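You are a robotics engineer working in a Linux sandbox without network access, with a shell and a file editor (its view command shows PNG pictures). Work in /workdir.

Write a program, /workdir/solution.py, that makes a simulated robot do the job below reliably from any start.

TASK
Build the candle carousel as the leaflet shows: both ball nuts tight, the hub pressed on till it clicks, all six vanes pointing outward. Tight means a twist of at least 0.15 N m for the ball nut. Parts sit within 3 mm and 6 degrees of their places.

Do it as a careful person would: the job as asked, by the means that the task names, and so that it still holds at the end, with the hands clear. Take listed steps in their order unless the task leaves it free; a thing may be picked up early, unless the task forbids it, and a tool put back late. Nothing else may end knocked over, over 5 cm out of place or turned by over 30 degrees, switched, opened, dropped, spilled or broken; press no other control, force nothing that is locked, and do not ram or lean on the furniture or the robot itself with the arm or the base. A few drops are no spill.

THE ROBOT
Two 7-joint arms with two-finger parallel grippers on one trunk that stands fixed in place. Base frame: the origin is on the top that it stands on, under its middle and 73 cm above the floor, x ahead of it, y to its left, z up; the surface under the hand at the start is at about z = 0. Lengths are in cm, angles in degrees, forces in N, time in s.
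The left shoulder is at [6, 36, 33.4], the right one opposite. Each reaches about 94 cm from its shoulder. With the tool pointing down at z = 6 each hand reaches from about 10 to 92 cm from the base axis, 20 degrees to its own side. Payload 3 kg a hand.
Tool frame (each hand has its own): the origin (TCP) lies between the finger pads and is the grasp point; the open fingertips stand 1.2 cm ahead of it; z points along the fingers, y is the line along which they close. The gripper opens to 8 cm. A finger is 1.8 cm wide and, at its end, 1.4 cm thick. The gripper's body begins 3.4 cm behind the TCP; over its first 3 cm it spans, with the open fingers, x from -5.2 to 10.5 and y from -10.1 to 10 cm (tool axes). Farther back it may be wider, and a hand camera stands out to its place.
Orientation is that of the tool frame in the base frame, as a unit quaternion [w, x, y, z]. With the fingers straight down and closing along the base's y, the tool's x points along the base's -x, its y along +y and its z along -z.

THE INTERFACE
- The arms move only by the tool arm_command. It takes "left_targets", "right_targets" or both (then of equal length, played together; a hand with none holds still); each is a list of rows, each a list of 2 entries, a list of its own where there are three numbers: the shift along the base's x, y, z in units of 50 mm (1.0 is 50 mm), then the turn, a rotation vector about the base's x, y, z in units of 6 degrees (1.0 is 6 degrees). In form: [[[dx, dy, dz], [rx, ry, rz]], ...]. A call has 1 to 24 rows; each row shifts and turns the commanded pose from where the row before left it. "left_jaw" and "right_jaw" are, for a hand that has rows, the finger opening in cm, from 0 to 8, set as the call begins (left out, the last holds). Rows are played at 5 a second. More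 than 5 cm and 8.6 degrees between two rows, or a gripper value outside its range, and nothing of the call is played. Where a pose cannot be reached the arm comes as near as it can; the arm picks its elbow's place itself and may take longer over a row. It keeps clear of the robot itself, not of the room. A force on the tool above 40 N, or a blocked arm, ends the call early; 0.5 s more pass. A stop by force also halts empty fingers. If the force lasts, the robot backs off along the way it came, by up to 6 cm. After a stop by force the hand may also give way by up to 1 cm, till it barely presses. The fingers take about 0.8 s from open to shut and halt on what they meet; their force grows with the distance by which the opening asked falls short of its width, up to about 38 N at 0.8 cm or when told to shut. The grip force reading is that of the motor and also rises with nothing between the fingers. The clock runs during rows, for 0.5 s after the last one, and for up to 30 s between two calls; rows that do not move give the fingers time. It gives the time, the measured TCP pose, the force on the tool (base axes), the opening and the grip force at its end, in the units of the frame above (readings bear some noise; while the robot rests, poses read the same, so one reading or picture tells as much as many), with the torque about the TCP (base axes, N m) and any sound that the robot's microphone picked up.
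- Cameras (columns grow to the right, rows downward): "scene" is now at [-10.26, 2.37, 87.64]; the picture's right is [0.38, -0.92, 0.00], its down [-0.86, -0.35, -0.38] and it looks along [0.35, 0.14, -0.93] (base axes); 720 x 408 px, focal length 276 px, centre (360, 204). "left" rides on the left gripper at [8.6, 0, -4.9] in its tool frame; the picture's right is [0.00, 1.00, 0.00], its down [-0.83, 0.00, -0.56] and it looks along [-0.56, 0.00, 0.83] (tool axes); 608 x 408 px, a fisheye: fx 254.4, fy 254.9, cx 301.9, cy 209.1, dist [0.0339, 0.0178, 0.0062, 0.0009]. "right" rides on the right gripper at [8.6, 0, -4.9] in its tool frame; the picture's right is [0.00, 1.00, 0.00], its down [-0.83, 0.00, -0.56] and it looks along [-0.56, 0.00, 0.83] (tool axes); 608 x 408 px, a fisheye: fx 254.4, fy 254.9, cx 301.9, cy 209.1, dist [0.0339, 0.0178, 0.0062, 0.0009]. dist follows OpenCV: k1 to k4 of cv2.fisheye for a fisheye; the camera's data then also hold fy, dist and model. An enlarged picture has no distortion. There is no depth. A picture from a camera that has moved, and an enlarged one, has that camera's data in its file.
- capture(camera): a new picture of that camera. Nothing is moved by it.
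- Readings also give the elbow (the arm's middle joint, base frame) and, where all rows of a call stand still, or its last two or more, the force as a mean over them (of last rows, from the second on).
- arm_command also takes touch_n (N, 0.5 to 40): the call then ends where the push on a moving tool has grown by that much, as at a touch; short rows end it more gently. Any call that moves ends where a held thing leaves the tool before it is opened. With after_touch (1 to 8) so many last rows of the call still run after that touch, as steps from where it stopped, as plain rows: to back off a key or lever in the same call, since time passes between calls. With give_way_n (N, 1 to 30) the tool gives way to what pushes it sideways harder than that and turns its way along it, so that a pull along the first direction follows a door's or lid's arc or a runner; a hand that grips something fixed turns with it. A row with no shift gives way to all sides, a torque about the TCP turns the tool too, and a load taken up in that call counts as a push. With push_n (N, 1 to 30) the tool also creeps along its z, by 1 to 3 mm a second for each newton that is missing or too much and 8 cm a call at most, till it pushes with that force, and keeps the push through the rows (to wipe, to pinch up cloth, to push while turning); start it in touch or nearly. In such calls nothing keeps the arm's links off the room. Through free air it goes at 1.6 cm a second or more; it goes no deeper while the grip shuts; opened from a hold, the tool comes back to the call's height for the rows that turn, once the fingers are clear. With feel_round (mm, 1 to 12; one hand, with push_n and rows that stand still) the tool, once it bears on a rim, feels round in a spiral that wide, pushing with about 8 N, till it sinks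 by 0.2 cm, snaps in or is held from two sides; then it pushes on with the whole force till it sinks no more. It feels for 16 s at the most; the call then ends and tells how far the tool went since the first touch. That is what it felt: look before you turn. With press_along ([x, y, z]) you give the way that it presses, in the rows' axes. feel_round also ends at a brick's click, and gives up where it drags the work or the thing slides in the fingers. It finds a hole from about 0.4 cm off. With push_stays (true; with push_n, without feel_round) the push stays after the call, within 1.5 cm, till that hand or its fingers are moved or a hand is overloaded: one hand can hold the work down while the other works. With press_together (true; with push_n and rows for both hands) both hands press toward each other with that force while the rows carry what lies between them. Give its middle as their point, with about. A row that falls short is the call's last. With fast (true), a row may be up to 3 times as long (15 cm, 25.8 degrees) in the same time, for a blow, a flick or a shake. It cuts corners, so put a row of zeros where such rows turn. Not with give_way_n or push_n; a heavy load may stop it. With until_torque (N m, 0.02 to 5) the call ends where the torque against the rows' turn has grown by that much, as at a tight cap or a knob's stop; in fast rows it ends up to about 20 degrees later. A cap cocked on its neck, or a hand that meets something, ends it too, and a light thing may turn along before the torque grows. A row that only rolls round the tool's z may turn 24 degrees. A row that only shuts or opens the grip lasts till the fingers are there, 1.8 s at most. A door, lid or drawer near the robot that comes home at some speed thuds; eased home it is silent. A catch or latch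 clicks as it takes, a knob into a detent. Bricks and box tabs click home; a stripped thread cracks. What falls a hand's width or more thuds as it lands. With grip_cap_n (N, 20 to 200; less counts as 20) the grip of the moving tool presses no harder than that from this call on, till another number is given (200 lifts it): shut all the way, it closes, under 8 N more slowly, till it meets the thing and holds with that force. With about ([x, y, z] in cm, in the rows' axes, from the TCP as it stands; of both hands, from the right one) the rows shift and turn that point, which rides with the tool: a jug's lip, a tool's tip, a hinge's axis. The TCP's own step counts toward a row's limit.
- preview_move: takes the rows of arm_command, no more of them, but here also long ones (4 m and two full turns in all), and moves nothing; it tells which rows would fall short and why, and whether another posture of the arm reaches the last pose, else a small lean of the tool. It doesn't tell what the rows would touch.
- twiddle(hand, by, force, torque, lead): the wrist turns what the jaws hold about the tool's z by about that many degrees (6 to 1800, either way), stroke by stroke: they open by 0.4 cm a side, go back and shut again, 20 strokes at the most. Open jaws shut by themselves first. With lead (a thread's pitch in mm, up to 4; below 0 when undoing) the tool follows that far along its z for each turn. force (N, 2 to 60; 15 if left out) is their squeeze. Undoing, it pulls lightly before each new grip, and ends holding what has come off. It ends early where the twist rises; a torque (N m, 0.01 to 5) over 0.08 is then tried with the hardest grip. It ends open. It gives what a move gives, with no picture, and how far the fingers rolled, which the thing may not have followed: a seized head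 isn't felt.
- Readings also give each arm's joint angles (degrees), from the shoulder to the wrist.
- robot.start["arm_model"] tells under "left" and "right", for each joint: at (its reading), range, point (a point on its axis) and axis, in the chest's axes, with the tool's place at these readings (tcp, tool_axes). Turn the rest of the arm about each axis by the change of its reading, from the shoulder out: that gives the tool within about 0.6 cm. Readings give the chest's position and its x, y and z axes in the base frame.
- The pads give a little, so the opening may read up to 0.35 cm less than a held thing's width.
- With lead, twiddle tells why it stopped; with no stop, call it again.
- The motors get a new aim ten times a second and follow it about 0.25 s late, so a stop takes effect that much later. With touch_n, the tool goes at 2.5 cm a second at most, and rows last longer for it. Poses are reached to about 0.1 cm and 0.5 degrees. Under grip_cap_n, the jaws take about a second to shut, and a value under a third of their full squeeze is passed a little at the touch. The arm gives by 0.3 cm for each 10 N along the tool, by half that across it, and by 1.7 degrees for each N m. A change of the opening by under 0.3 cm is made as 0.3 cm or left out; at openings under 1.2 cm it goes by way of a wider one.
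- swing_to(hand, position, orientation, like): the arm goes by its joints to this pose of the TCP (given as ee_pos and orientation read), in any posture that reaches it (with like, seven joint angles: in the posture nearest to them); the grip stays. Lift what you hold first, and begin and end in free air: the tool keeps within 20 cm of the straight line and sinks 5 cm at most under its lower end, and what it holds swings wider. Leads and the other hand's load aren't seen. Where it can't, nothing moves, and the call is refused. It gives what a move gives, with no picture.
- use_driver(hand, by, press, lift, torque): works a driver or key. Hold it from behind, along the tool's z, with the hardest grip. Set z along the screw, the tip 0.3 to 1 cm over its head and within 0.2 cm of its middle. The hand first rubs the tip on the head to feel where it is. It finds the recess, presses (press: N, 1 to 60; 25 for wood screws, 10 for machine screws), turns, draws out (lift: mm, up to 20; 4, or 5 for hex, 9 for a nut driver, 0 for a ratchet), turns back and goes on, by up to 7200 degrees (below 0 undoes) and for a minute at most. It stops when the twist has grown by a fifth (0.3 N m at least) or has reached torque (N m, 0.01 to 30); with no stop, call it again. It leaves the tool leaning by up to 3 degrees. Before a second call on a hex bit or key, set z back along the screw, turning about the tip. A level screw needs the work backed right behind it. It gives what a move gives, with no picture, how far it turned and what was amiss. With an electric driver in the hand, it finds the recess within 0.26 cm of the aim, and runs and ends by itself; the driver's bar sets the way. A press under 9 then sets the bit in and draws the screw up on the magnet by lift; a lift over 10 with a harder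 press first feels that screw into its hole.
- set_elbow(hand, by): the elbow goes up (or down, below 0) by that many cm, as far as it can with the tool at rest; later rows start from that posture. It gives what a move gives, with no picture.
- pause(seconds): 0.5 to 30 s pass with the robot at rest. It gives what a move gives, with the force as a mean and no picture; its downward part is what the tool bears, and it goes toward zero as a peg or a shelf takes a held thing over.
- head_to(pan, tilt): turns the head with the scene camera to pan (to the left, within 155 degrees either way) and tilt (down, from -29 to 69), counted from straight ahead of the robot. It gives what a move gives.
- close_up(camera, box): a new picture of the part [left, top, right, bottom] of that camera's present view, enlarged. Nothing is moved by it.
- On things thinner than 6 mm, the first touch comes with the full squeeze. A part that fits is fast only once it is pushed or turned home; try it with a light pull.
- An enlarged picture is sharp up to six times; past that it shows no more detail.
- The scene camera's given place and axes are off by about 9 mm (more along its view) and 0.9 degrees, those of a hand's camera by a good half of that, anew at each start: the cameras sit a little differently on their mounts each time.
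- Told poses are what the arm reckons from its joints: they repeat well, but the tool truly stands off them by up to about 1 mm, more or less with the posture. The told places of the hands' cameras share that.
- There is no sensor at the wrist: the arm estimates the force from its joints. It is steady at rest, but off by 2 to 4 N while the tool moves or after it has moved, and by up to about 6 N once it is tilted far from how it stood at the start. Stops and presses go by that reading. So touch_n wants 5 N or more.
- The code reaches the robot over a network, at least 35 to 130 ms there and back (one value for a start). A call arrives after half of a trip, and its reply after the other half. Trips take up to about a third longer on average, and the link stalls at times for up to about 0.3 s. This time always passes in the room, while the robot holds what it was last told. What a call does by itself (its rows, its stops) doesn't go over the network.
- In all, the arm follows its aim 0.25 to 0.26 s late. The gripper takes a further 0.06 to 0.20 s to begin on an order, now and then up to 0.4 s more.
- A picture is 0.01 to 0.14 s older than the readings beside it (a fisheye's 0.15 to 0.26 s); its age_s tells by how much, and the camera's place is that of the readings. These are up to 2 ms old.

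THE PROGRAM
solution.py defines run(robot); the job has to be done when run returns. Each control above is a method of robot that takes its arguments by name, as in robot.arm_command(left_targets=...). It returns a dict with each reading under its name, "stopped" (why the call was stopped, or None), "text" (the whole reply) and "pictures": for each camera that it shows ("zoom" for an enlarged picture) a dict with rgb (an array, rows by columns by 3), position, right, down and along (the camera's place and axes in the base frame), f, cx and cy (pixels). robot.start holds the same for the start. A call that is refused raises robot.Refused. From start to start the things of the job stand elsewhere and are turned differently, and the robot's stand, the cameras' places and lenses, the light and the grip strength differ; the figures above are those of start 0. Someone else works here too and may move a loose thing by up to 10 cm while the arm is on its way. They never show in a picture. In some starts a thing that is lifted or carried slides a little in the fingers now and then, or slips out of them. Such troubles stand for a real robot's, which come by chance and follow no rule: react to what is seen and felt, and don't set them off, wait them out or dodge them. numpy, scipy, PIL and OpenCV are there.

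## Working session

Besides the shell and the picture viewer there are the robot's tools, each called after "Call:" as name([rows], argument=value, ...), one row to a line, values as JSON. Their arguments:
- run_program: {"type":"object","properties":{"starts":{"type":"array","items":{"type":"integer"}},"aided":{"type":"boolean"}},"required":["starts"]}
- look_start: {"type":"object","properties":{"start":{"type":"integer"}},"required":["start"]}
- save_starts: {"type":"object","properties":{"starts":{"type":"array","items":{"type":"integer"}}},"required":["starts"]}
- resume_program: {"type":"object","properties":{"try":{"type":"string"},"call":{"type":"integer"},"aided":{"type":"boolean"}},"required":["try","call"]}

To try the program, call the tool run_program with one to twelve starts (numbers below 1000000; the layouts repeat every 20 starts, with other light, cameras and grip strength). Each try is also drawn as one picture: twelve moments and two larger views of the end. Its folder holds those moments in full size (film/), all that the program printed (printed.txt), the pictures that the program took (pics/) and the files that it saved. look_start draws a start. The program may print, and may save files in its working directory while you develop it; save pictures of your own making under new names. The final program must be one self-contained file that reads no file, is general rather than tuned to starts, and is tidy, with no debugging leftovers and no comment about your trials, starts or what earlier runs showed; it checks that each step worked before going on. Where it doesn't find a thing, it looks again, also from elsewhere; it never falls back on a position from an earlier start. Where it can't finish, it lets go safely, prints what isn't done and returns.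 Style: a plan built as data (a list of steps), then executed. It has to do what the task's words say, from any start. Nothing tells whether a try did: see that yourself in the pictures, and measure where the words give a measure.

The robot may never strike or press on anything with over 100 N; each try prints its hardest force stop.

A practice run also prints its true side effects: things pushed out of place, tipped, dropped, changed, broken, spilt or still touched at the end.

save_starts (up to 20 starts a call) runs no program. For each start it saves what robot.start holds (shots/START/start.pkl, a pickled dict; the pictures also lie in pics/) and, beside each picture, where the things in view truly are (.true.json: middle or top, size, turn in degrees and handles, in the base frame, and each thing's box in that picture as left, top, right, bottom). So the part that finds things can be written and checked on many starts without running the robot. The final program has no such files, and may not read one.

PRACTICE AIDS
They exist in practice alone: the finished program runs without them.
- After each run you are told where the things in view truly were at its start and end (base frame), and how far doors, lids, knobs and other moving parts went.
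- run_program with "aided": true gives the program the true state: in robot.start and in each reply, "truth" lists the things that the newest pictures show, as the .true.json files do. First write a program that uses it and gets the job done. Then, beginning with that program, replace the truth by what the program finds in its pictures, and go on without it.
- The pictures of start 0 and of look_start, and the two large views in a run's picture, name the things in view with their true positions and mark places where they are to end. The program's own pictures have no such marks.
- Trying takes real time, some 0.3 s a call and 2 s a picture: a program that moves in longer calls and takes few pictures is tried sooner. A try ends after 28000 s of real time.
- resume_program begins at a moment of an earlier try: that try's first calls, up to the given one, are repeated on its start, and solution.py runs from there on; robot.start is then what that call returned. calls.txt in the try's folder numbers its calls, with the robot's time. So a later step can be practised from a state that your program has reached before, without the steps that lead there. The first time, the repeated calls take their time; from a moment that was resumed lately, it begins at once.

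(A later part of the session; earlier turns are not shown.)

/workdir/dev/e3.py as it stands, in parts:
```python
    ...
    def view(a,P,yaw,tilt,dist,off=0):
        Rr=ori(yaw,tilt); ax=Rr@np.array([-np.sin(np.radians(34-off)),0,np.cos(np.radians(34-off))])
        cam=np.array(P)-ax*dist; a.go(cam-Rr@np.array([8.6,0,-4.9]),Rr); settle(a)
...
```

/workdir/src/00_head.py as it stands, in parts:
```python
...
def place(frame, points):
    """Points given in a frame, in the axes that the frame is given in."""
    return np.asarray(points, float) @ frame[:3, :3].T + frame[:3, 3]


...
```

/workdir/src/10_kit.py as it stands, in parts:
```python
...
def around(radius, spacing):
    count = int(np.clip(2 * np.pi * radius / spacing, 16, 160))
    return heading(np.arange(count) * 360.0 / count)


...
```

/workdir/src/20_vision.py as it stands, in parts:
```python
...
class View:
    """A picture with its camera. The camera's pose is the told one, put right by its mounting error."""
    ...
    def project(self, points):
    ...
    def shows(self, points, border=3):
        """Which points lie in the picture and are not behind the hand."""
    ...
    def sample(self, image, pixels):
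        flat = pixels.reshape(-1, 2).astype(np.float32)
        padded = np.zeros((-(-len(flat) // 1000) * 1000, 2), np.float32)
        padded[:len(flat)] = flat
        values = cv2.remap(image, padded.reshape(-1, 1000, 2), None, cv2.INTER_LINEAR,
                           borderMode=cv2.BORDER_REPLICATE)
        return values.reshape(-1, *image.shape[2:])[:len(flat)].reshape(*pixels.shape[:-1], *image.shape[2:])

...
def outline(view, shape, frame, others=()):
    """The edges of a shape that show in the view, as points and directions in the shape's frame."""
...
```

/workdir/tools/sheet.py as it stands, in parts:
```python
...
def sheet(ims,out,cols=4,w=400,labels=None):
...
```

```bash
cd /workdir; cat src/30_kin.py src/40_arm.py src/50_cell.py; cat dev/e7.py; cat tools/v.py tools/sheet.py
```

```text
# ---------------------------------------------------------------------------- kinematics

class Chain:
    """The joints of one arm. All methods work on many postures at once."""

    def __init__(self, model, chest):
        self.at = np.array(model["at"], float)
        self.low, self.high = np.array(model["range"], float).T
        self.points = place(chest, model["point"])
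        self.axes = unit(np.array(model["axis"]) @ chest[:3, :3].T)
        self.tool = chest @ pose(model["tcp"], Rotation.from_matrix(np.array(model["tool_axes"]).T).as_matrix())
        self.shoulder = self.points[0]

    def forward(self, joints):
        """The tool's poses, and a point on each joint's axis with that axis."""
        joints = np.atleast_2d(joints)
        axes, origin = np.tile(np.eye(3), (len(joints), 1, 1)), np.zeros((len(joints), 3))
        points, directions = [], []
        for point, axis, angle in zip(self.points, self.axes, (joints - self.at).T):
            points.append(axes @ point + origin)
            directions.append(axes @ axis)
            axes = axes @ turn(angle[:, None] * axis)
            origin = points[-1] - axes @ point
        tools = np.tile(np.eye(4), (len(joints), 1, 1))
        tools[:, :3, :3] = axes @ self.tool[:3, :3]
        tools[:, :3, 3] = axes @ self.tool[:3, 3] + origin
        return tools, np.stack(points, 1), np.stack(directions, 1)

    def solve(self, tools, seeds, rounds=40):
        """Postures near the seeds that reach the poses, kept off the joints' ends; and which do reach."""
        joints = np.array(np.broadcast_to(seeds, (len(tools), 7)), float)
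        for done in range(rounds + 1):
            now, points, axes = self.forward(joints)
            miss = np.concatenate([
                (tools[:, :3, 3] - now[:, :3, 3]) / 30,
                np.radians(turn_vector(tools[:, :3, :3] @ now[:, :3, :3].transpose(0, 2, 1)))], 1)
            if done == rounds:
                return joints, norm(miss) < 0.004
            rates = np.concatenate([np.cross(axes, now[:, None, :3, 3] - points) / 30, axes], 2)
            back = rates @ np.linalg.inv(rates.transpose(0, 2, 1) @ rates + 1e-4 * np.eye(6))
            ease = 0.3 * (np.clip(joints, self.low + JOINT_EASE, self.high - JOINT_EASE) - joints)
            ease = ease * (done < rounds - 4)
            ease -= np.einsum("nij,nkj,nk->ni", back, rates, ease)
            step = np.degrees(np.einsum("nij,nj->ni", back, miss)) + ease
            step *= np.minimum(1, 20 / (abs(step).max(1, keepdims=True) + 1e-9))
            joints = np.clip(joints + step, self.low + 1, self.high - 1)

    def room(self, joints):
        """How far the postures are from the joints' ends, as a share of the ease wanted."""
        return (np.minimum(joints - self.low, self.high - joints) / JOINT_EASE).min(-1)


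JOINT_EASE = np.array([15, 15, 15, 10, 15, 12, 15], float)


# ---------------------------------------------------------------------------- room to move

@dataclass(eq=False)
class Thing:
    kind: Kind
    frame: np.ndarray
    built: bool = False

    @property
    def position(self):
        return self.frame[:3, 3]

    def cloud(self):
        return place(self.frame, self.kind.shape.cloud)


def boxes_of(solids, frame=np.eye(4)):
    return [(frame @ s.frame @ pose(s.bounds.mean(0)), np.diff(s.bounds, axis=0)[0] / 2) for s in solids]


CORNERS = np.array(list(itertools.product((-1, 1), repeat=3)))
FINGER_ALLOWANCE = 0.6


class Space:
    """What one arm has to keep clear of: points on things, a floor, bounds, and the rest of the robot."""

    def __init__(self, points, floor, bounds, limbs, base):
        self.points = np.asarray(points, np.float32).reshape(-1, 3)
        self.floor, self.bounds, self.limbs, self.base = floor, bounds, limbs, base

    def box_gaps(self, tools, boxes, points):
        """For each tool pose, the least distance from boxes riding on the tool to the points or the floor."""
        gaps = np.full(len(tools), 10.0)
        for middle, half in boxes:
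            frames = tools @ middle
            lowest = frames[:, 2, 3] - abs(frames[:, 2, :3]) @ half
            gaps = np.minimum(gaps, lowest - self.floor)
            reach = norm(half) + 3
            near = points[((points > frames[:, :3, 3].min(0) - reach) & (points < frames[:, :3, 3].max(0) + reach)).all(1)]
            if len(near):
                local = (near - frames[:, None, :3, 3].astype(np.float32)) @ frames[:, :3, :3].astype(np.float32)
                out = abs(local) - half.astype(np.float32)
                distance = np.sqrt((np.maximum(out, 0) ** 2).sum(-1)) + np.minimum(out.max(-1), 0)
                gaps = np.minimum(gaps, distance.min(1))
        return np.minimum(gaps, 3)

    def hand_gaps(self, tools, opening, load=()):
        """The hand's room at each tool pose. Fingers are meant to come closer than its body."""
        fingers, body = hand_shape(opening)
        gaps = []
        for some in np.array_split(tools, -(-len(tools) // 24)):
            gaps.append(np.minimum.reduce([
                self.box_gaps(some, boxes_of(fingers), self.points) + FINGER_ALLOWANCE,
                self.box_gaps(some, boxes_of(body) + list(load), self.points),
                self.box_gaps(some, boxes_of(body[:3]), self.base) + FINGER_ALLOWANCE]))
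        corners = np.vstack([place(middle, CORNERS * half) for middle, half in boxes_of(body)])
        corners = corners @ tools[:, :3, :3].transpose(0, 2, 1) + tools[:, None, :3, 3]
        return np.minimum(np.concatenate(gaps), self.ball_gaps(corners, 0, False))

    def ball_gaps(self, centres, radii, with_things=True):
        gaps = np.minimum(centres - self.bounds[0], self.bounds[1] - centres)[..., :2].min(-1)
        gaps = np.minimum(gaps, (norm(centres[..., None, :] - self.limbs[0]) - self.limbs[1]).min(-1))
        if with_things:
            gaps = np.minimum(gaps, centres[..., 2] - self.floor)
            if len(self.points):
                gaps = np.minimum(gaps, cKDTree(self.points).query(centres, distance_upper_bound=12)[0])
        return (gaps - radii).min(-1)


def limb_balls(chain, joints):
    """Balls that enclose an arm from the shoulder to the wrist, in each posture: (centres, radii)."""
    tools, points, axes = chain.forward(joints)
    elbow, wrist = points[:, 3], points[:, 4]
    knuckle = tools[:, :3, 3] - 20.7 * tools[:, :3, 2]
    balls = [(points[:, 0] + (points[:, 2] - points[:, 0]) * share, 8) for share in (0.3, 0.55, 0.8)]
    balls += [(elbow + axes[:, 3] * side, 7.5) for side in (-5, 5)]
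    balls += [(elbow + (wrist - elbow) * share, 8.5) for share in (0.25, 0.45, 0.65, 0.8)]
    balls += [(wrist + axes[:, 5] * side, 5.8) for side in (-8, 0, 8)]
    balls += [(knuckle + tools[:, :3, 2] * side, 5) for side in (-4, 2)]
    return np.stack([centre for centre, _ in balls], 1), np.array([radius for _, radius in balls], float)


def column(xy, radius, height):
    return place(pose((*xy, 0)), Turned([(radius, 0), (radius, height)]).surface(1.2))


# ---------------------------------------------------------------------------- the arms

class Arm:
    def __init__(self, cell, side):
        start = cell.robot.start
        self.cell, self.robot, self.side = cell, cell.robot, side
        self.chain = Chain(start["arm_model"][side], pose(start["chest position"], np.array(start["chest axes"]).T))
        self.outward = np.sign(self.chain.shoulder[1])
        self.lens = start["pictures"][side]
        self.mount = inverse(self.tool) @ View(self.lens).told
        self.mounting = np.eye(4)
        self.held, self.grip = None, None

    # readings

    @property
    def tool(self):
        w, x, y, z = self.cell.reading[self.side + "_orientation"]
        return pose(self.cell.reading[self.side + "_ee_pos"], Rotation.from_quat([x, y, z, w]).as_matrix())

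    @property
    def joints(self):
        return np.array(self.cell.reading[self.side + "_joint angles"], float)

    @property
    def gap(self):
        return self.cell.reading[self.side + "_finger_gap"]

    @property
    def force(self):
        return np.array(self.cell.reading[self.side + "_wrist_force"], float)

    # pictures

    def view_of(self, picture):
        fingers, body = hand_shape(self.gap)
        return View(picture, self.mounting, boxes_of(fingers + body[:1], self.tool))

    def look(self, points=None):
        """A picture, enlarged to the given points where they lie close enough together."""
        if points is not None:
            wide = View(self.lens)
            wide.camera = self.tool @ self.mount @ self.mounting
            pixels = wide.project(points)
            middle = (pixels.min(0) + pixels.max(0)) / 2
            half = np.maximum(np.ptp(pixels, axis=0) / 2 + 8, 45)
            low, high = np.maximum(middle - half, (75, 0)), np.minimum(middle + half, wide.size - (75, 0))
            if (high - low).min() > 40 and (high - low).max() < 380:
                box = [int(v) for v in (*low, *high)]
                return self.view_of(self.robot.close_up(camera=self.side, box=box)["pictures"]["zoom"])
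        return self.view_of(self.robot.capture(camera=self.side)["pictures"][self.side])

    # straight moves

    def rows_to(self, goal, step=3.0, swivel=6.0):
        shift = goal[:3, 3] - self.tool[:3, 3]
        swing = turn_vector(goal[:3, :3] @ self.tool[:3, :3].T)
        count = max(1, int(np.ceil(max(norm(shift) / step, norm(swing) / swivel))))
        return [[(shift / count / 5).tolist(), (swing / count / 6).tolist()]] * count

    def play(self, rows, jaw=None, **options):
        """Plays rows; tells why the arm was stopped, if it was."""
        if jaw is not None:
            options[self.side + "_jaw"] = float(np.clip(jaw, 0, 8))
        for first in range(0, len(rows), 24):
            reply = self.cell.call("arm_command", **{self.side + "_targets": rows[first:first + 24]}, **options)
            if reply["stopped"]:
                return reply["stopped"]
        return None

    def move(self, goal, step=3.0, rest=0, **options):
        return self.play(self.rows_to(goal, step) + [STILL] * rest, **options)

    def move_exactly(self, goal, step=2.0):
        """Moves through free air and works off what the joints' friction leaves over."""
        for _ in range(4):
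            if self.move(goal, step, rest=2):
                raise Failed("the hand met something")
            if norm(goal[:3, 3] - self.tool[:3, 3]) < 0.04:
                return
        if norm(goal[:3, 3] - self.tool[:3, 3]) > 0.3:
            raise Failed("the arm fell short")

    def can_reach(self, *goals):
        rows, now = [], self.tool
        for goal in goals:
            rows.append([((goal[:3, 3] - now[:3, 3]) / 5).tolist(), (turn_vector(goal[:3, :3] @ now[:3, :3].T) / 6).tolist()])
            now = goal
        return "fall short" not in self.robot.preview_move(**{self.side + "_targets": rows})["text"]

    def set_jaw(self, opening, **options):
        self.play([STILL] * 2, jaw=opening, **options)

    # moves by the joints

    def load(self):
        return boxes_of(self.held.kind.shape.solids, self.grip) if self.held else []

    def gaps(self, space, joints, opening=None, load=None):
        tools = self.chain.forward(joints)[0]
        hand = space.hand_gaps(tools, self.gap if opening is None else opening, self.load() if load is None else load)
        return np.minimum(hand, space.ball_gaps(*limb_balls(self.chain, joints)))

    def postures(self, tools):
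        """For each pose, first guesses with the wrist turned several ways, solved: (index, joints)."""
        way = tools[:, :3, 3] - 15 * tools[:, :3, 2] - self.chain.shoulder
        swing = np.degrees(np.arctan2(way[:, 1], way[:, 0])) * self.chain.axes[0, 2]
        yaw = np.degrees(np.arctan2(-tools[:, 0, 1], tools[:, 1, 1])) * self.chain.axes[0, 2]
        seeds, index = [], []
        for k in range(len(tools)):
            near = norm(way[k, :2]) < 36
            for wrist in (0, -70, 70, -125, 125) if near else (0, -30, 30):
                bend = (5, 160, 0) if near and tools[k, 2, 3] < 18 else (0, 130, 45)
                seeds.append([swing[k], bend[0], 0, bend[1], wrist, bend[2], wrap(swing[k] - yaw[k] + wrist + 45) - 45])
                index.append(k)
        joints, reached = self.chain.solve(tools[index], np.array(seeds))
        return np.array(index)[reached], joints[reached]

    def route(self, goal):
        """Postures that lead to the goal posture along clear straight lines between the joints."""
        space, start = self.cell.space(self), self.joints
        ends = np.array([start, goal])
        end_tools, end_gaps = self.chain.forward(ends)[0], self.gaps(space, ends)

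        def is_clear(a, b):
            sweep = abs(b - a) @ (0.9, 0.9, 0.6, 0.8, 0.45, 0.45, 0.2)
            path = a + np.linspace(0, 1, int(sweep / 3) + 3)[:, None] * (b - a)
            tools = self.chain.forward(path)[0]
            tips = tools[:, :3, 3]
            chord = tips[0] + np.linspace(0, 1, len(tips))[:, None] * (tips[-1] - tips[0])
            if norm(tips - chord).max() > 14 or tips[:, 2].min() < tips[[0, -1], 2].min() - 3.5:
                return False
            from_ends = norm(tips[:, None] - end_tools[:, :3, 3]) + 0.1 * angle_between(tools[:, None, :3, 0], end_tools[:, :3, 0])
            wanted = np.minimum(TRAVEL_ROOM, (np.minimum(end_gaps, TRAVEL_ROOM) - 0.4 + 0.15 * from_ends).min(1))
            return all((self.gaps(space, path[k::3]) >= wanted[k::3]).all() for k in (1, 0, 2))

        if is_clear(start, goal):
            return [goal]
        random = np.random.default_rng(0)
        nodes, verdicts = list(ends), {(0, 1): False}
        for attempt in range(4):
            tools, seeds = [], []
            for k in range(60):
                share = (0, 1, random.uniform())[k % 3]
                tool = between(end_tools[0], end_tools[1], share)
                away = unit((tool[:3, 3] - self.chain.shoulder) * (X + Y))
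                rise = random.uniform(2, max(10, 38 - tool[2, 3]))
                sideways = (away * random.uniform(0, 1) + random.normal(0, 0.4, 3) * (X + Y)) * (4 + 5 * attempt) * (k > 12)
                tools.append(shifted(tool, Z * rise + sideways))
                seeds.append(start + share * (goal - start) + random.normal(0, 8 * attempt, 7))
            joints = self.chain.solve(np.array(tools), np.array(seeds), 12)[0]
            nodes += list(joints[self.gaps(space, joints) > np.clip(end_gaps.min(), 1, TRAVEL_ROOM)])
            costs = abs(np.array(nodes)[:, None] - np.array(nodes)).max(-1) + 25
            for _ in range(60):
                for (a, b), clear in verdicts.items():
                    costs[a, b] = costs[b, a] = costs[a, b] if clear else 0
                previous = dijkstra(costs, indices=0, return_predecessors=True)[1]
                if previous[1] < 0:
                    break
                way = [1]
                while way[0] != 0:
                    way.insert(0, previous[way[0]])
                for a, b in zip(way, way[1:]):
                    if (a, b) not in verdicts:
                        verdicts[a, b] = is_clear(nodes[a], nodes[b])
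                    if not verdicts[a, b]:
                        break
                else:
                    return [nodes[k] for k in way[1:]]
        raise Failed("there is no clear way for the arm")

    def travel(self, goal, tool=None):
        """Goes to a posture by the joints, in short swings, and comes to rest there."""
        stations, now = [], self.joints
        for via in self.route(goal):
            count = int(np.ceil((abs(via - now) / (70, 50, 70, 50, 70, 60, 120)).max()))
            stations += [now + (via - now) * (k + 1) / count for k in range(count)]
            now = via
        for joints in stations:
            target = tool if tool is not None and joints is stations[-1] else self.chain.forward(joints)[0][0]
            x, y, z, w = Rotation.from_matrix(target[:3, :3]).as_quat().tolist()
            reply = self.cell.call("swing_to", hand=self.side, position=target[:3, 3].tolist(),
                                   orientation=[w, x, y, z], like=joints.tolist())
            if reply["stopped"]:
                raise Failed("the arm met something on its way")
        self.cell.call("pause", seconds=0.5)

    def go(self, *tools):
        """Travels to the first of these poses that the arm reaches with room to spare."""
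        space = self.cell.space(self)
        for tool in tools:
            joints = self.postures(tool[None])[1]
            if len(joints):
                merit = np.minimum(self.chain.room(joints), 1) - abs(joints - self.joints).max(1) / 300
                merit -= abs(joints[:, 4]) / 200 + 10 * (self.gaps(space, joints) < TRAVEL_ROOM)
                if merit.max() > -5:
                    return self.travel(joints[merit.argmax()], tool)
        raise Failed("the arm finds no free place there")

    def park(self):
        place_ = self.chain.shoulder * (X + Y) + (33, 3 * self.outward, 54)
        if norm(self.tool[:3, 3] - place_) > 3:
            self.go(pose(place_, tool_axes(0)))


STILL = [[0.0, 0.0, 0.0], [0.0, 0.0, 0.0]]
TRAVEL_ROOM = 2.2


# ---------------------------------------------------------------------------- the work place

class Cell:
    """The robot with what it knows of the table."""

    def __init__(self, robot):
        self.robot, self.reading = robot, robot.start
        self.things, self.floor = [], UNSEEN_HEIGHT
        self.bounds = np.array([(-35.0, -62.0, 0.0), (80.0, 62.0, 0.0)])
        self.left, self.right = self.arms = Arm(self, "left"), Arm(self, "right")

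    def call(self, name, **arguments):
        try:
            self.reading = getattr(self.robot, name)(**arguments)
        except self.robot.Refused as refusal:
            raise Failed(f"{name} was refused: {refusal}") from refusal
        return self.reading

    def other(self, arm):
        return self.left if arm is self.right else self.right

    def space(self, arm, without=(), parked=False):
        other = self.other(arm)
        things = [t for t in self.things if t not in without and t is not arm.held]
        points = [t.cloud() for t in things] + [column((0, 0), 6.5, 14), column(other.chain.shoulder[:2], 10, 40)]
        centres, radii = limb_balls(other.chain, other.joints)
        hand = place(other.tool, [(0, 0, -3), (0, -6, -7), (0, 6, -7), (6, 0, -7)])
        mast = spaced((-4, 0, 10), (-10, 0, 95), 6)
        limbs = [(mast, np.full(len(mast), 6.0))]
        if not parked:
            limbs += [(centres[0], radii + 2), (hand, np.full(len(hand), 8.0))]
        limbs = np.vstack([c for c, _ in limbs]), np.concatenate([r for _, r in limbs])
        return Space(np.vstack(points), self.floor, self.bounds, limbs, column(arm.chain.shoulder[:2], 9.0, 40).astype(np.float32))


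UNSEEN_HEIGHT = 27.0

def run(robot):
    cell=Cell(robot)
    for a in cell.arms:
        if a.tool[2,3]<36: a.move(shifted(a.tool,Z*(36-a.tool[2,3])))
    cell.left.park()
    for a in (cell.right,cell.left):
        s=a.outward
        for xyz,yaw,tilt in ([((38,-18,38),0,-15),((36,3,36),90,-10)] if s<0 else [((38,34,38),0,-15),((36,10,36),-90,-10)]):
            a.go(pose(xyz,tool_axes(yaw,tilt))); say(a.joints,cell.reading['t']); keep(a.look(),'survey',side=a.side,tool=a.tool)
        if s<0: a.park()
import sys,pickle,glob,os; sys.path.insert(0,'/workdir/tools')
from sheet import sheet
run=sorted(glob.glob('/workdir/runs/*'))[-1]
cols=int(sys.argv[1]) if len(sys.argv)>1 else 4; w=int(sys.argv[2]) if len(sys.argv)>2 else 400
print(run); print(open(run+'/log.txt').read())
if os.path.exists(run+'/log.pkl'):
    log=pickle.load(open(run+'/log.pkl','rb'))
    sheet([l['pic']['rgb'] for l in log],'/tmp/a.png',cols,w,[str(i)+l['tag'] for i,l in enumerate(log)])
import numpy as np, cv2
def sheet(ims,out,cols=4,w=400,labels=None):
    rows=(len(ims)+cols-1)//cols; hs=[int(round(i.shape[0]*min(w/i.shape[1],w/i.shape[0]))) for i in ims]; h=max(hs)
    m=np.zeros((rows*h,cols*w,3),np.uint8)
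    for k,i in enumerate(ims):
        s=min(w/i.shape[1],w/i.shape[0]); j=cv2.resize(np.ascontiguousarray(i).astype(np.uint8),None,fx=s,fy=s,interpolation=cv2.INTER_AREA if s<1 else cv2.INTER_CUBIC)[:h,:w]
        if j.ndim==2: j=np.dstack([j]*3)
        y,x=(k//cols)*h,(k%cols)*w; m[y:y+j.shape[0],x:x+j.shape[1]]=j
        cv2.putText(m,str(labels[k] if labels else k),(x+3,y+13),0,0.45,(0,255,255),1)
    cv2.imwrite(out,m[...,::-1])
```

View /workdir/start0/pics/000_scene.png

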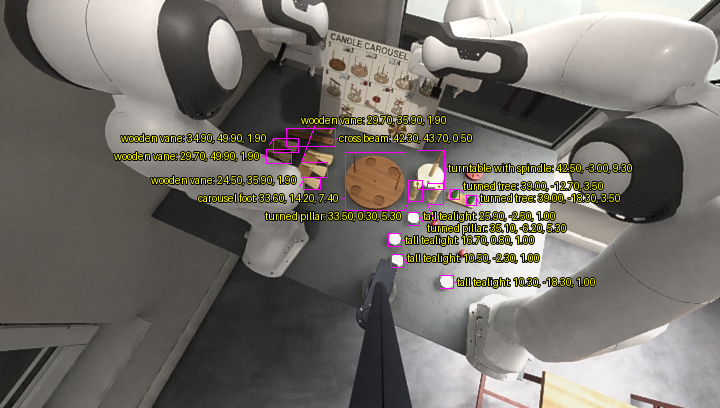

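```bash
cd /workdir; cat > tools/sh.py <<'EOF'
import sys,pickle,glob,os,cv2,numpy as np
sys.path.insert(0,'/workdir/tools')
from sheet import sheet
def load(run):
    out=[]
    with open(run+'/shots.pkl','rb') as f:
        while True:
            try: d=pickle.load(f)
            except EOFError: break
            d['view']['rgb']=cv2.imdecode(d['view']['rgb'],1); out.append(d)
    return out
if __name__=='__main__':
    run=glob.glob('/workdir/runs/'+sys.argv[1]+'*')
    cols=int(sys.argv[2]); w=int(sys.argv[3])
    ims=[];lab=[]
    for r in sorted(run):
        s=load(r)
        idx=range(len(s)) if len(sys.argv)<5 else eval(sys.argv[4])
        for i in idx:
            if i<len(s): ims.append(s[i]['view']['rgb']); lab.append(f"{i} {s[i]['tag']}")
    sheet(ims,'/tmp/a.png',cols,w,lab)
EOF
python3 tools/sh.py 010_start0 2 608; cat runs/010_start0/log.txt; cat runs/010_start0/calls.txt | cut -c1-200
```

```text
[ 26.9 -25.3  -0.9 135.3   6.1  83.4  24.8] 8.8
[ 51.9  -6.1   2.6 120.   -5.7  74.1 -33.6] 12.1
[  4.1 -32.8  -1.1 141.    0.6  86.6   3.3] 17.9
[ 42.8 -23.5   1.3 137.7  -7.1  73.  -43.5] 21.0
1 1.4 s arm_command
2 2.7 s arm_command
3 4.3 s swing_to
4 5.3 s pause
5 7.5 s swing_to
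6 8.8 s pause
7 8.8 s capture
8 11.0 s swing_to
9 12.1 s pause
10 12.2 s capture
11 14.5 s swing_to
12 15.6 s pause
13 16.9 s swing_to
14 17.9 s pause
15 18.0 s capture
16 19.9 s swing_to
17 21.0 s pause
18 21.1 s capture
```

View /tmp/a.png

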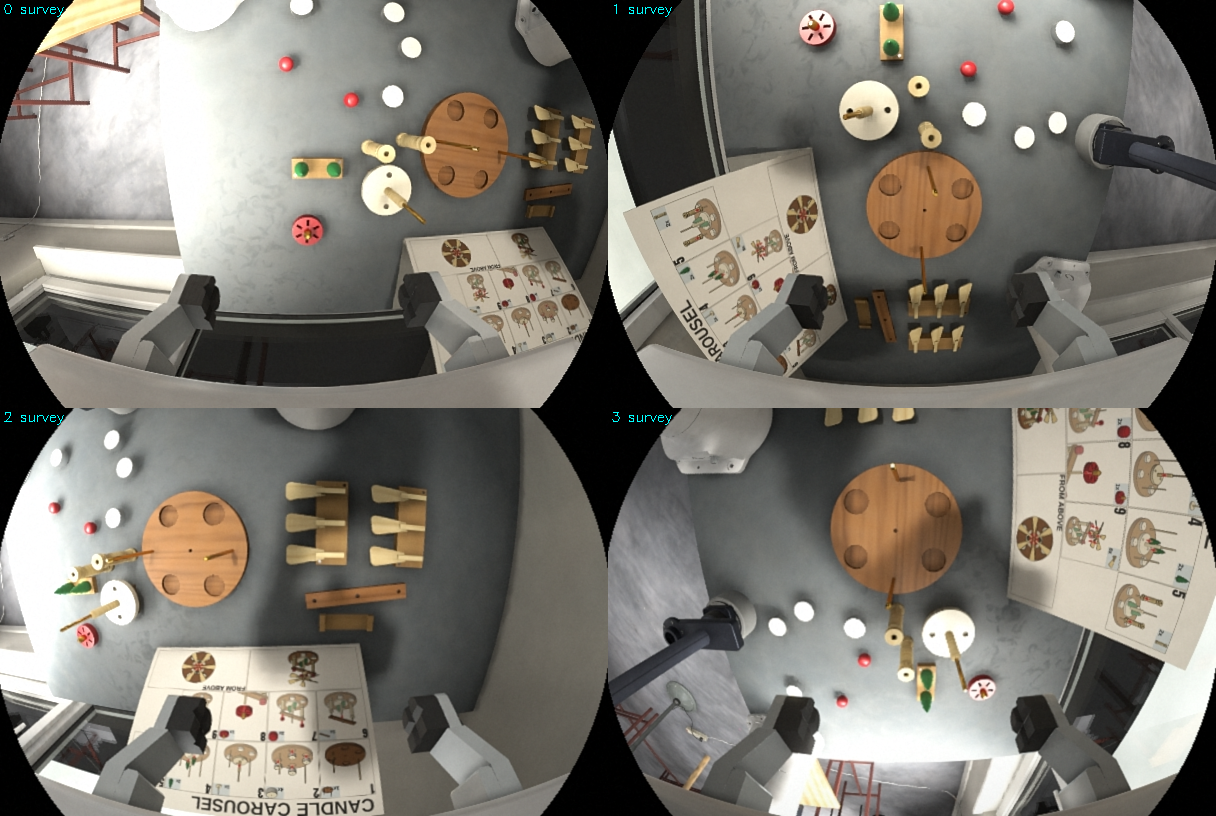

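```bash
cd /workdir; cat > dev/off.py <<'EOF'
import sys,glob,json,pickle,time
sys.path.insert(0,'/workdir/tools')
from sh import load
from sheet import sheet
for f in sorted(glob.glob('/workdir/src/*.py')): exec(compile(open(f).read(),f,'exec'))
np.set_printoptions(precision=2,suppress=True,linewidth=170)
def views(run):
    out=[]
    for d in load(glob.glob('/workdir/runs/'+run+'*')[0]):
        v=View.__new__(View); v.__dict__.update(d['view']); v.meta=d; out.append(v)
    return out
def truth(n):
    f=glob.glob(f'/workdir/shots/{n%20}/**/*scene.true.json',recursive=True)[0]
    return json.load(open(f))
def draw(view,shape,frame,img=None,col=(0,255,0),k=1,others=()):
    if img is None: img=cv2.resize(view.rgb,None,fx=k,fy=k,interpolation=cv2.INTER_CUBIC)
    p,_=outline(view,shape,frame,others)
    for u,v in (view.project(place(frame,p))+0.5)*k-0.5:
        if 0<=int(round(v))<img.shape[0] and 0<=int(round(u))<img.shape[1]: img[int(round(v)),int(round(u))]=col
    return img
EOF
python3 - <<'EOF'
exec(open('/workdir/dev/off.py').read())
t=truth(0); print(type(t)); print(str(t)[:900])
EOF
python3 tools/sh.py "010_start[12]" 4 400
```

```text
<class 'dict'>
{'time_s': 0.0, 'things': [{'name': 'carousel foot', 'centre': [33.6, 14.2, 7.4], 'size': [20.5, 20.5, 14.7], 'yaw': -93.0, 'tilt': 0, 'foot_top_z': [0.0, 14.7], 'box': [345, 152, 405, 210]}, {'name': 'tall tealight', 'centre': [16.7, 0.8, 1.0], 'size': [3.8, 3.8, 1.9], 'yaw': -102.0, 'tilt': 0, 'foot_top_z': [0.0, 1.9], 'box': [388, 233, 401, 246]}, {'name': 'tall tealight', 'centre': [25.9, -2.5, 1.0], 'size': [3.8, 3.8, 1.9], 'yaw': -90.0, 'tilt': 0, 'foot_top_z': [0.0, 1.9], 'box': [407, 212, 419, 225]}, {'name': 'tall tealight', 'centre': [10.5, -2.3, 1.0], 'size': [3.8, 3.8, 1.9], 'yaw': -79.0, 'tilt': 0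, 'foot_top_z': [0.0, 1.9], 'box': [391, 254, 403, 267]}, {'name': 'tall tealight', 'centre': [10.3, -18.3, 1.0], 'size': [3.8, 3.8, 1.9], 'yaw': -78.0, 'tilt': 0, 'foot_top_z': [0.0, 1.9], 'box': [439, 275, 453, 288]}, {'name': 'turntable with spindle', 'centre': [42.5, -3.0, 9.3],
```

View /tmp/a.png

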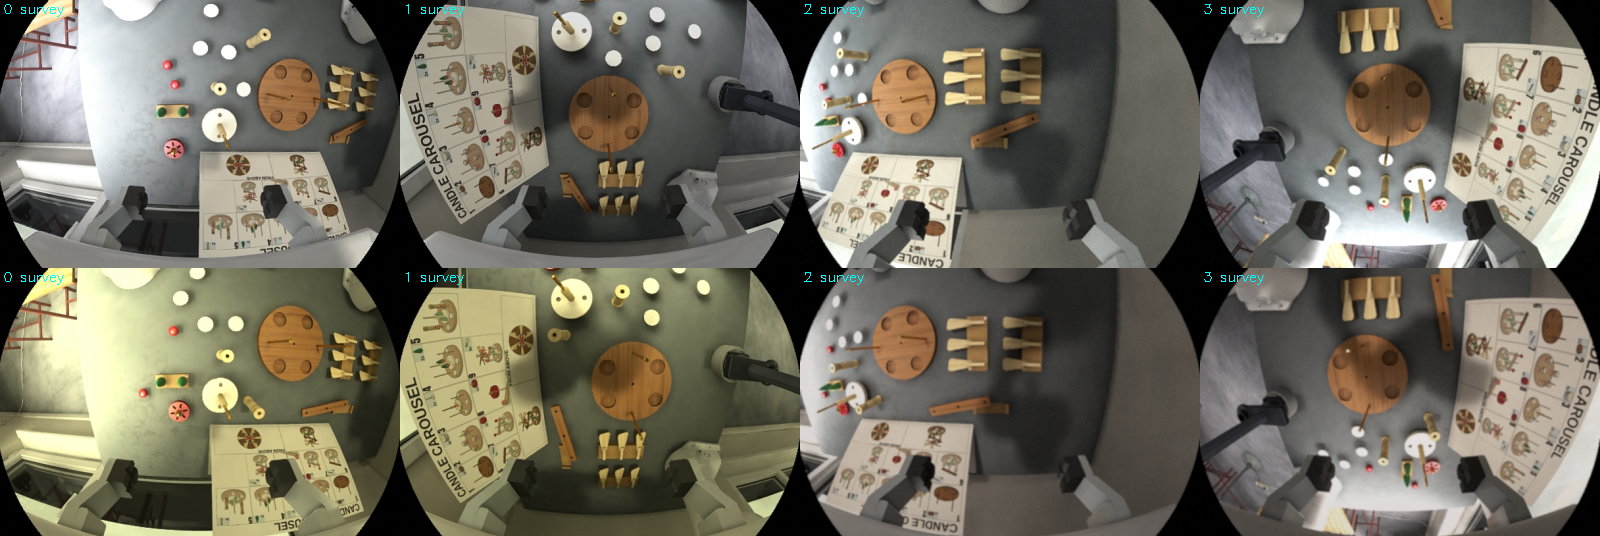

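```bash
cd /workdir; python3 - <<'EOF'
exec(open('/workdir/dev/off.py').read())
import collections
S=collections.defaultdict(list)
for n in range(3):
    T=truth(n)['things']
    for v in views(f'010_start{n}'):
        L=np.log(v.rgb.astype(np.float32)+8)
        g=np.array([(x,y,0) for x in np.arange(12,50,1.) for y in np.arange(-40,55,1.)]); g=g[v.shows(g)]
        c=v.sample(L,v.project(g)); ab=np.c_[c[:,0]-c[:,1],c[:,1]-c[:,2]]; m=np.median(ab,0)
        print(n,v.meta['side'],'table ab',m,'spread',np.percentile(ab-m,[10,60],axis=0).ravel(),'lum',np.exp(np.percentile(c.mean(1),[5,50,95])).round())
        for t in T:
            p=np.array(t['centre'],float); nm=t['name']
            p[2]={'carousel foot':2,'tall tealight':1.9,'turned tree':3,'turned pillar':8}.get(nm,p[2])
            if 'turntable' in nm: p+=(0,2,0); p[2]=3.4
            if 'foot' in nm: p+=(3,0,0)
            if 'vane' in nm: p+=(0,-2,0.6)
            if not v.shows(p[None])[0]: continue
            c=v.sample(L,v.project(p[None]))[0]
            ring=p*(1,1,0)+around(1,0.2)*5; r=np.median(v.sample(L,v.project(ring)).mean(1))
            S[nm].append([c[0]-c[1]-m[0],c[1]-c[2]-m[1],c.mean()-r])
for k,s in S.items(): print(k,len(s),np.percentile(s,[15,50,85],axis=0).T.round(2).tolist())
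EOF
```

```text
0 right table ab [-0.01  0.04] spread [-0.01 -0.01  0.01  0.01] lum [ 43. 116. 261.]
0 right table ab [-0.    0.05] spread [-0.02 -0.02  0.01  0.01] lum [ 44. 103. 197.]
0 left table ab [-0.01  0.02] spread [-0.02 -0.02  0.01  0.01] lum [ 53. 148. 263.]
0 left table ab [-0.02  0.02] spread [-0.01 -0.02  0.01  0.01] lum [ 59. 141. 262.]
1 right table ab [-0.02  0.03] spread [-0.01 -0.05  0.01  0.01] lum [ 46. 110. 232.]
1 right table ab [-0.02  0.04] spread [-0.02 -0.04  0.01  0.01] lum [ 39.  78. 158.]
1 left table ab [-0.02  0.04] spread [-0.02 -0.04  0.01  0.01] lum [ 53. 124. 234.]
1 left table ab [-0.03  0.03] spread [-0.02 -0.04  0.01  0.01] lum [ 53. 122. 241.]
2 right table ab [-0.01  0.28] spread [-0.01 -0.02  0.01  0.01] lum [ 45. 108. 228.]
2 right table ab [-0.   0.3] spread [-0.02 -0.03  0.01  0.02] lum [ 40.  80. 156.]
2 left table ab [0.02 0.03] spread [-0.02 -0.02  0.01  0.01] lum [ 42. 103. 199.]
2 left table ab [0.02 0.03] spread [-0.02 -0.02  0.01  0.01] lum [ 45. 112. 212.]
carousel foot 12 [[0.31, 0.35, 0.36], [0.34, 0.38, 0.4], [0.04, 0.07, 0.09]]
tall tealight 40 [[0.0, 0.01, 0.03], [-0.05, -0.02, 0.0], [0.42, 0.57, 0.71]]
turntable with spindle 12 [[0.01, 0.04, 0.07], [-0.02, 0.06, 0.1], [0.55, 0.7, 0.74]]
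turned tree 20 [[-0.63, -0.5, -0.43], [0.44, 0.49, 0.52], [-1.0, -0.92, -0.58]]
turned pillar 24 [[0.04, 0.15, 0.18], [0.19, 0.31, 0.38], [-0.39, 0.1, 0.52]]
cross beam 10 [[0.35, 0.39, 0.46], [0.36, 0.42, 0.71], [-0.63, -0.02, 0.11]]
wooden vane 47 [[0.12, 0.14, 0.14], [0.27, 0.3, 0.32], [0.43, 0.68, 0.76]]
```

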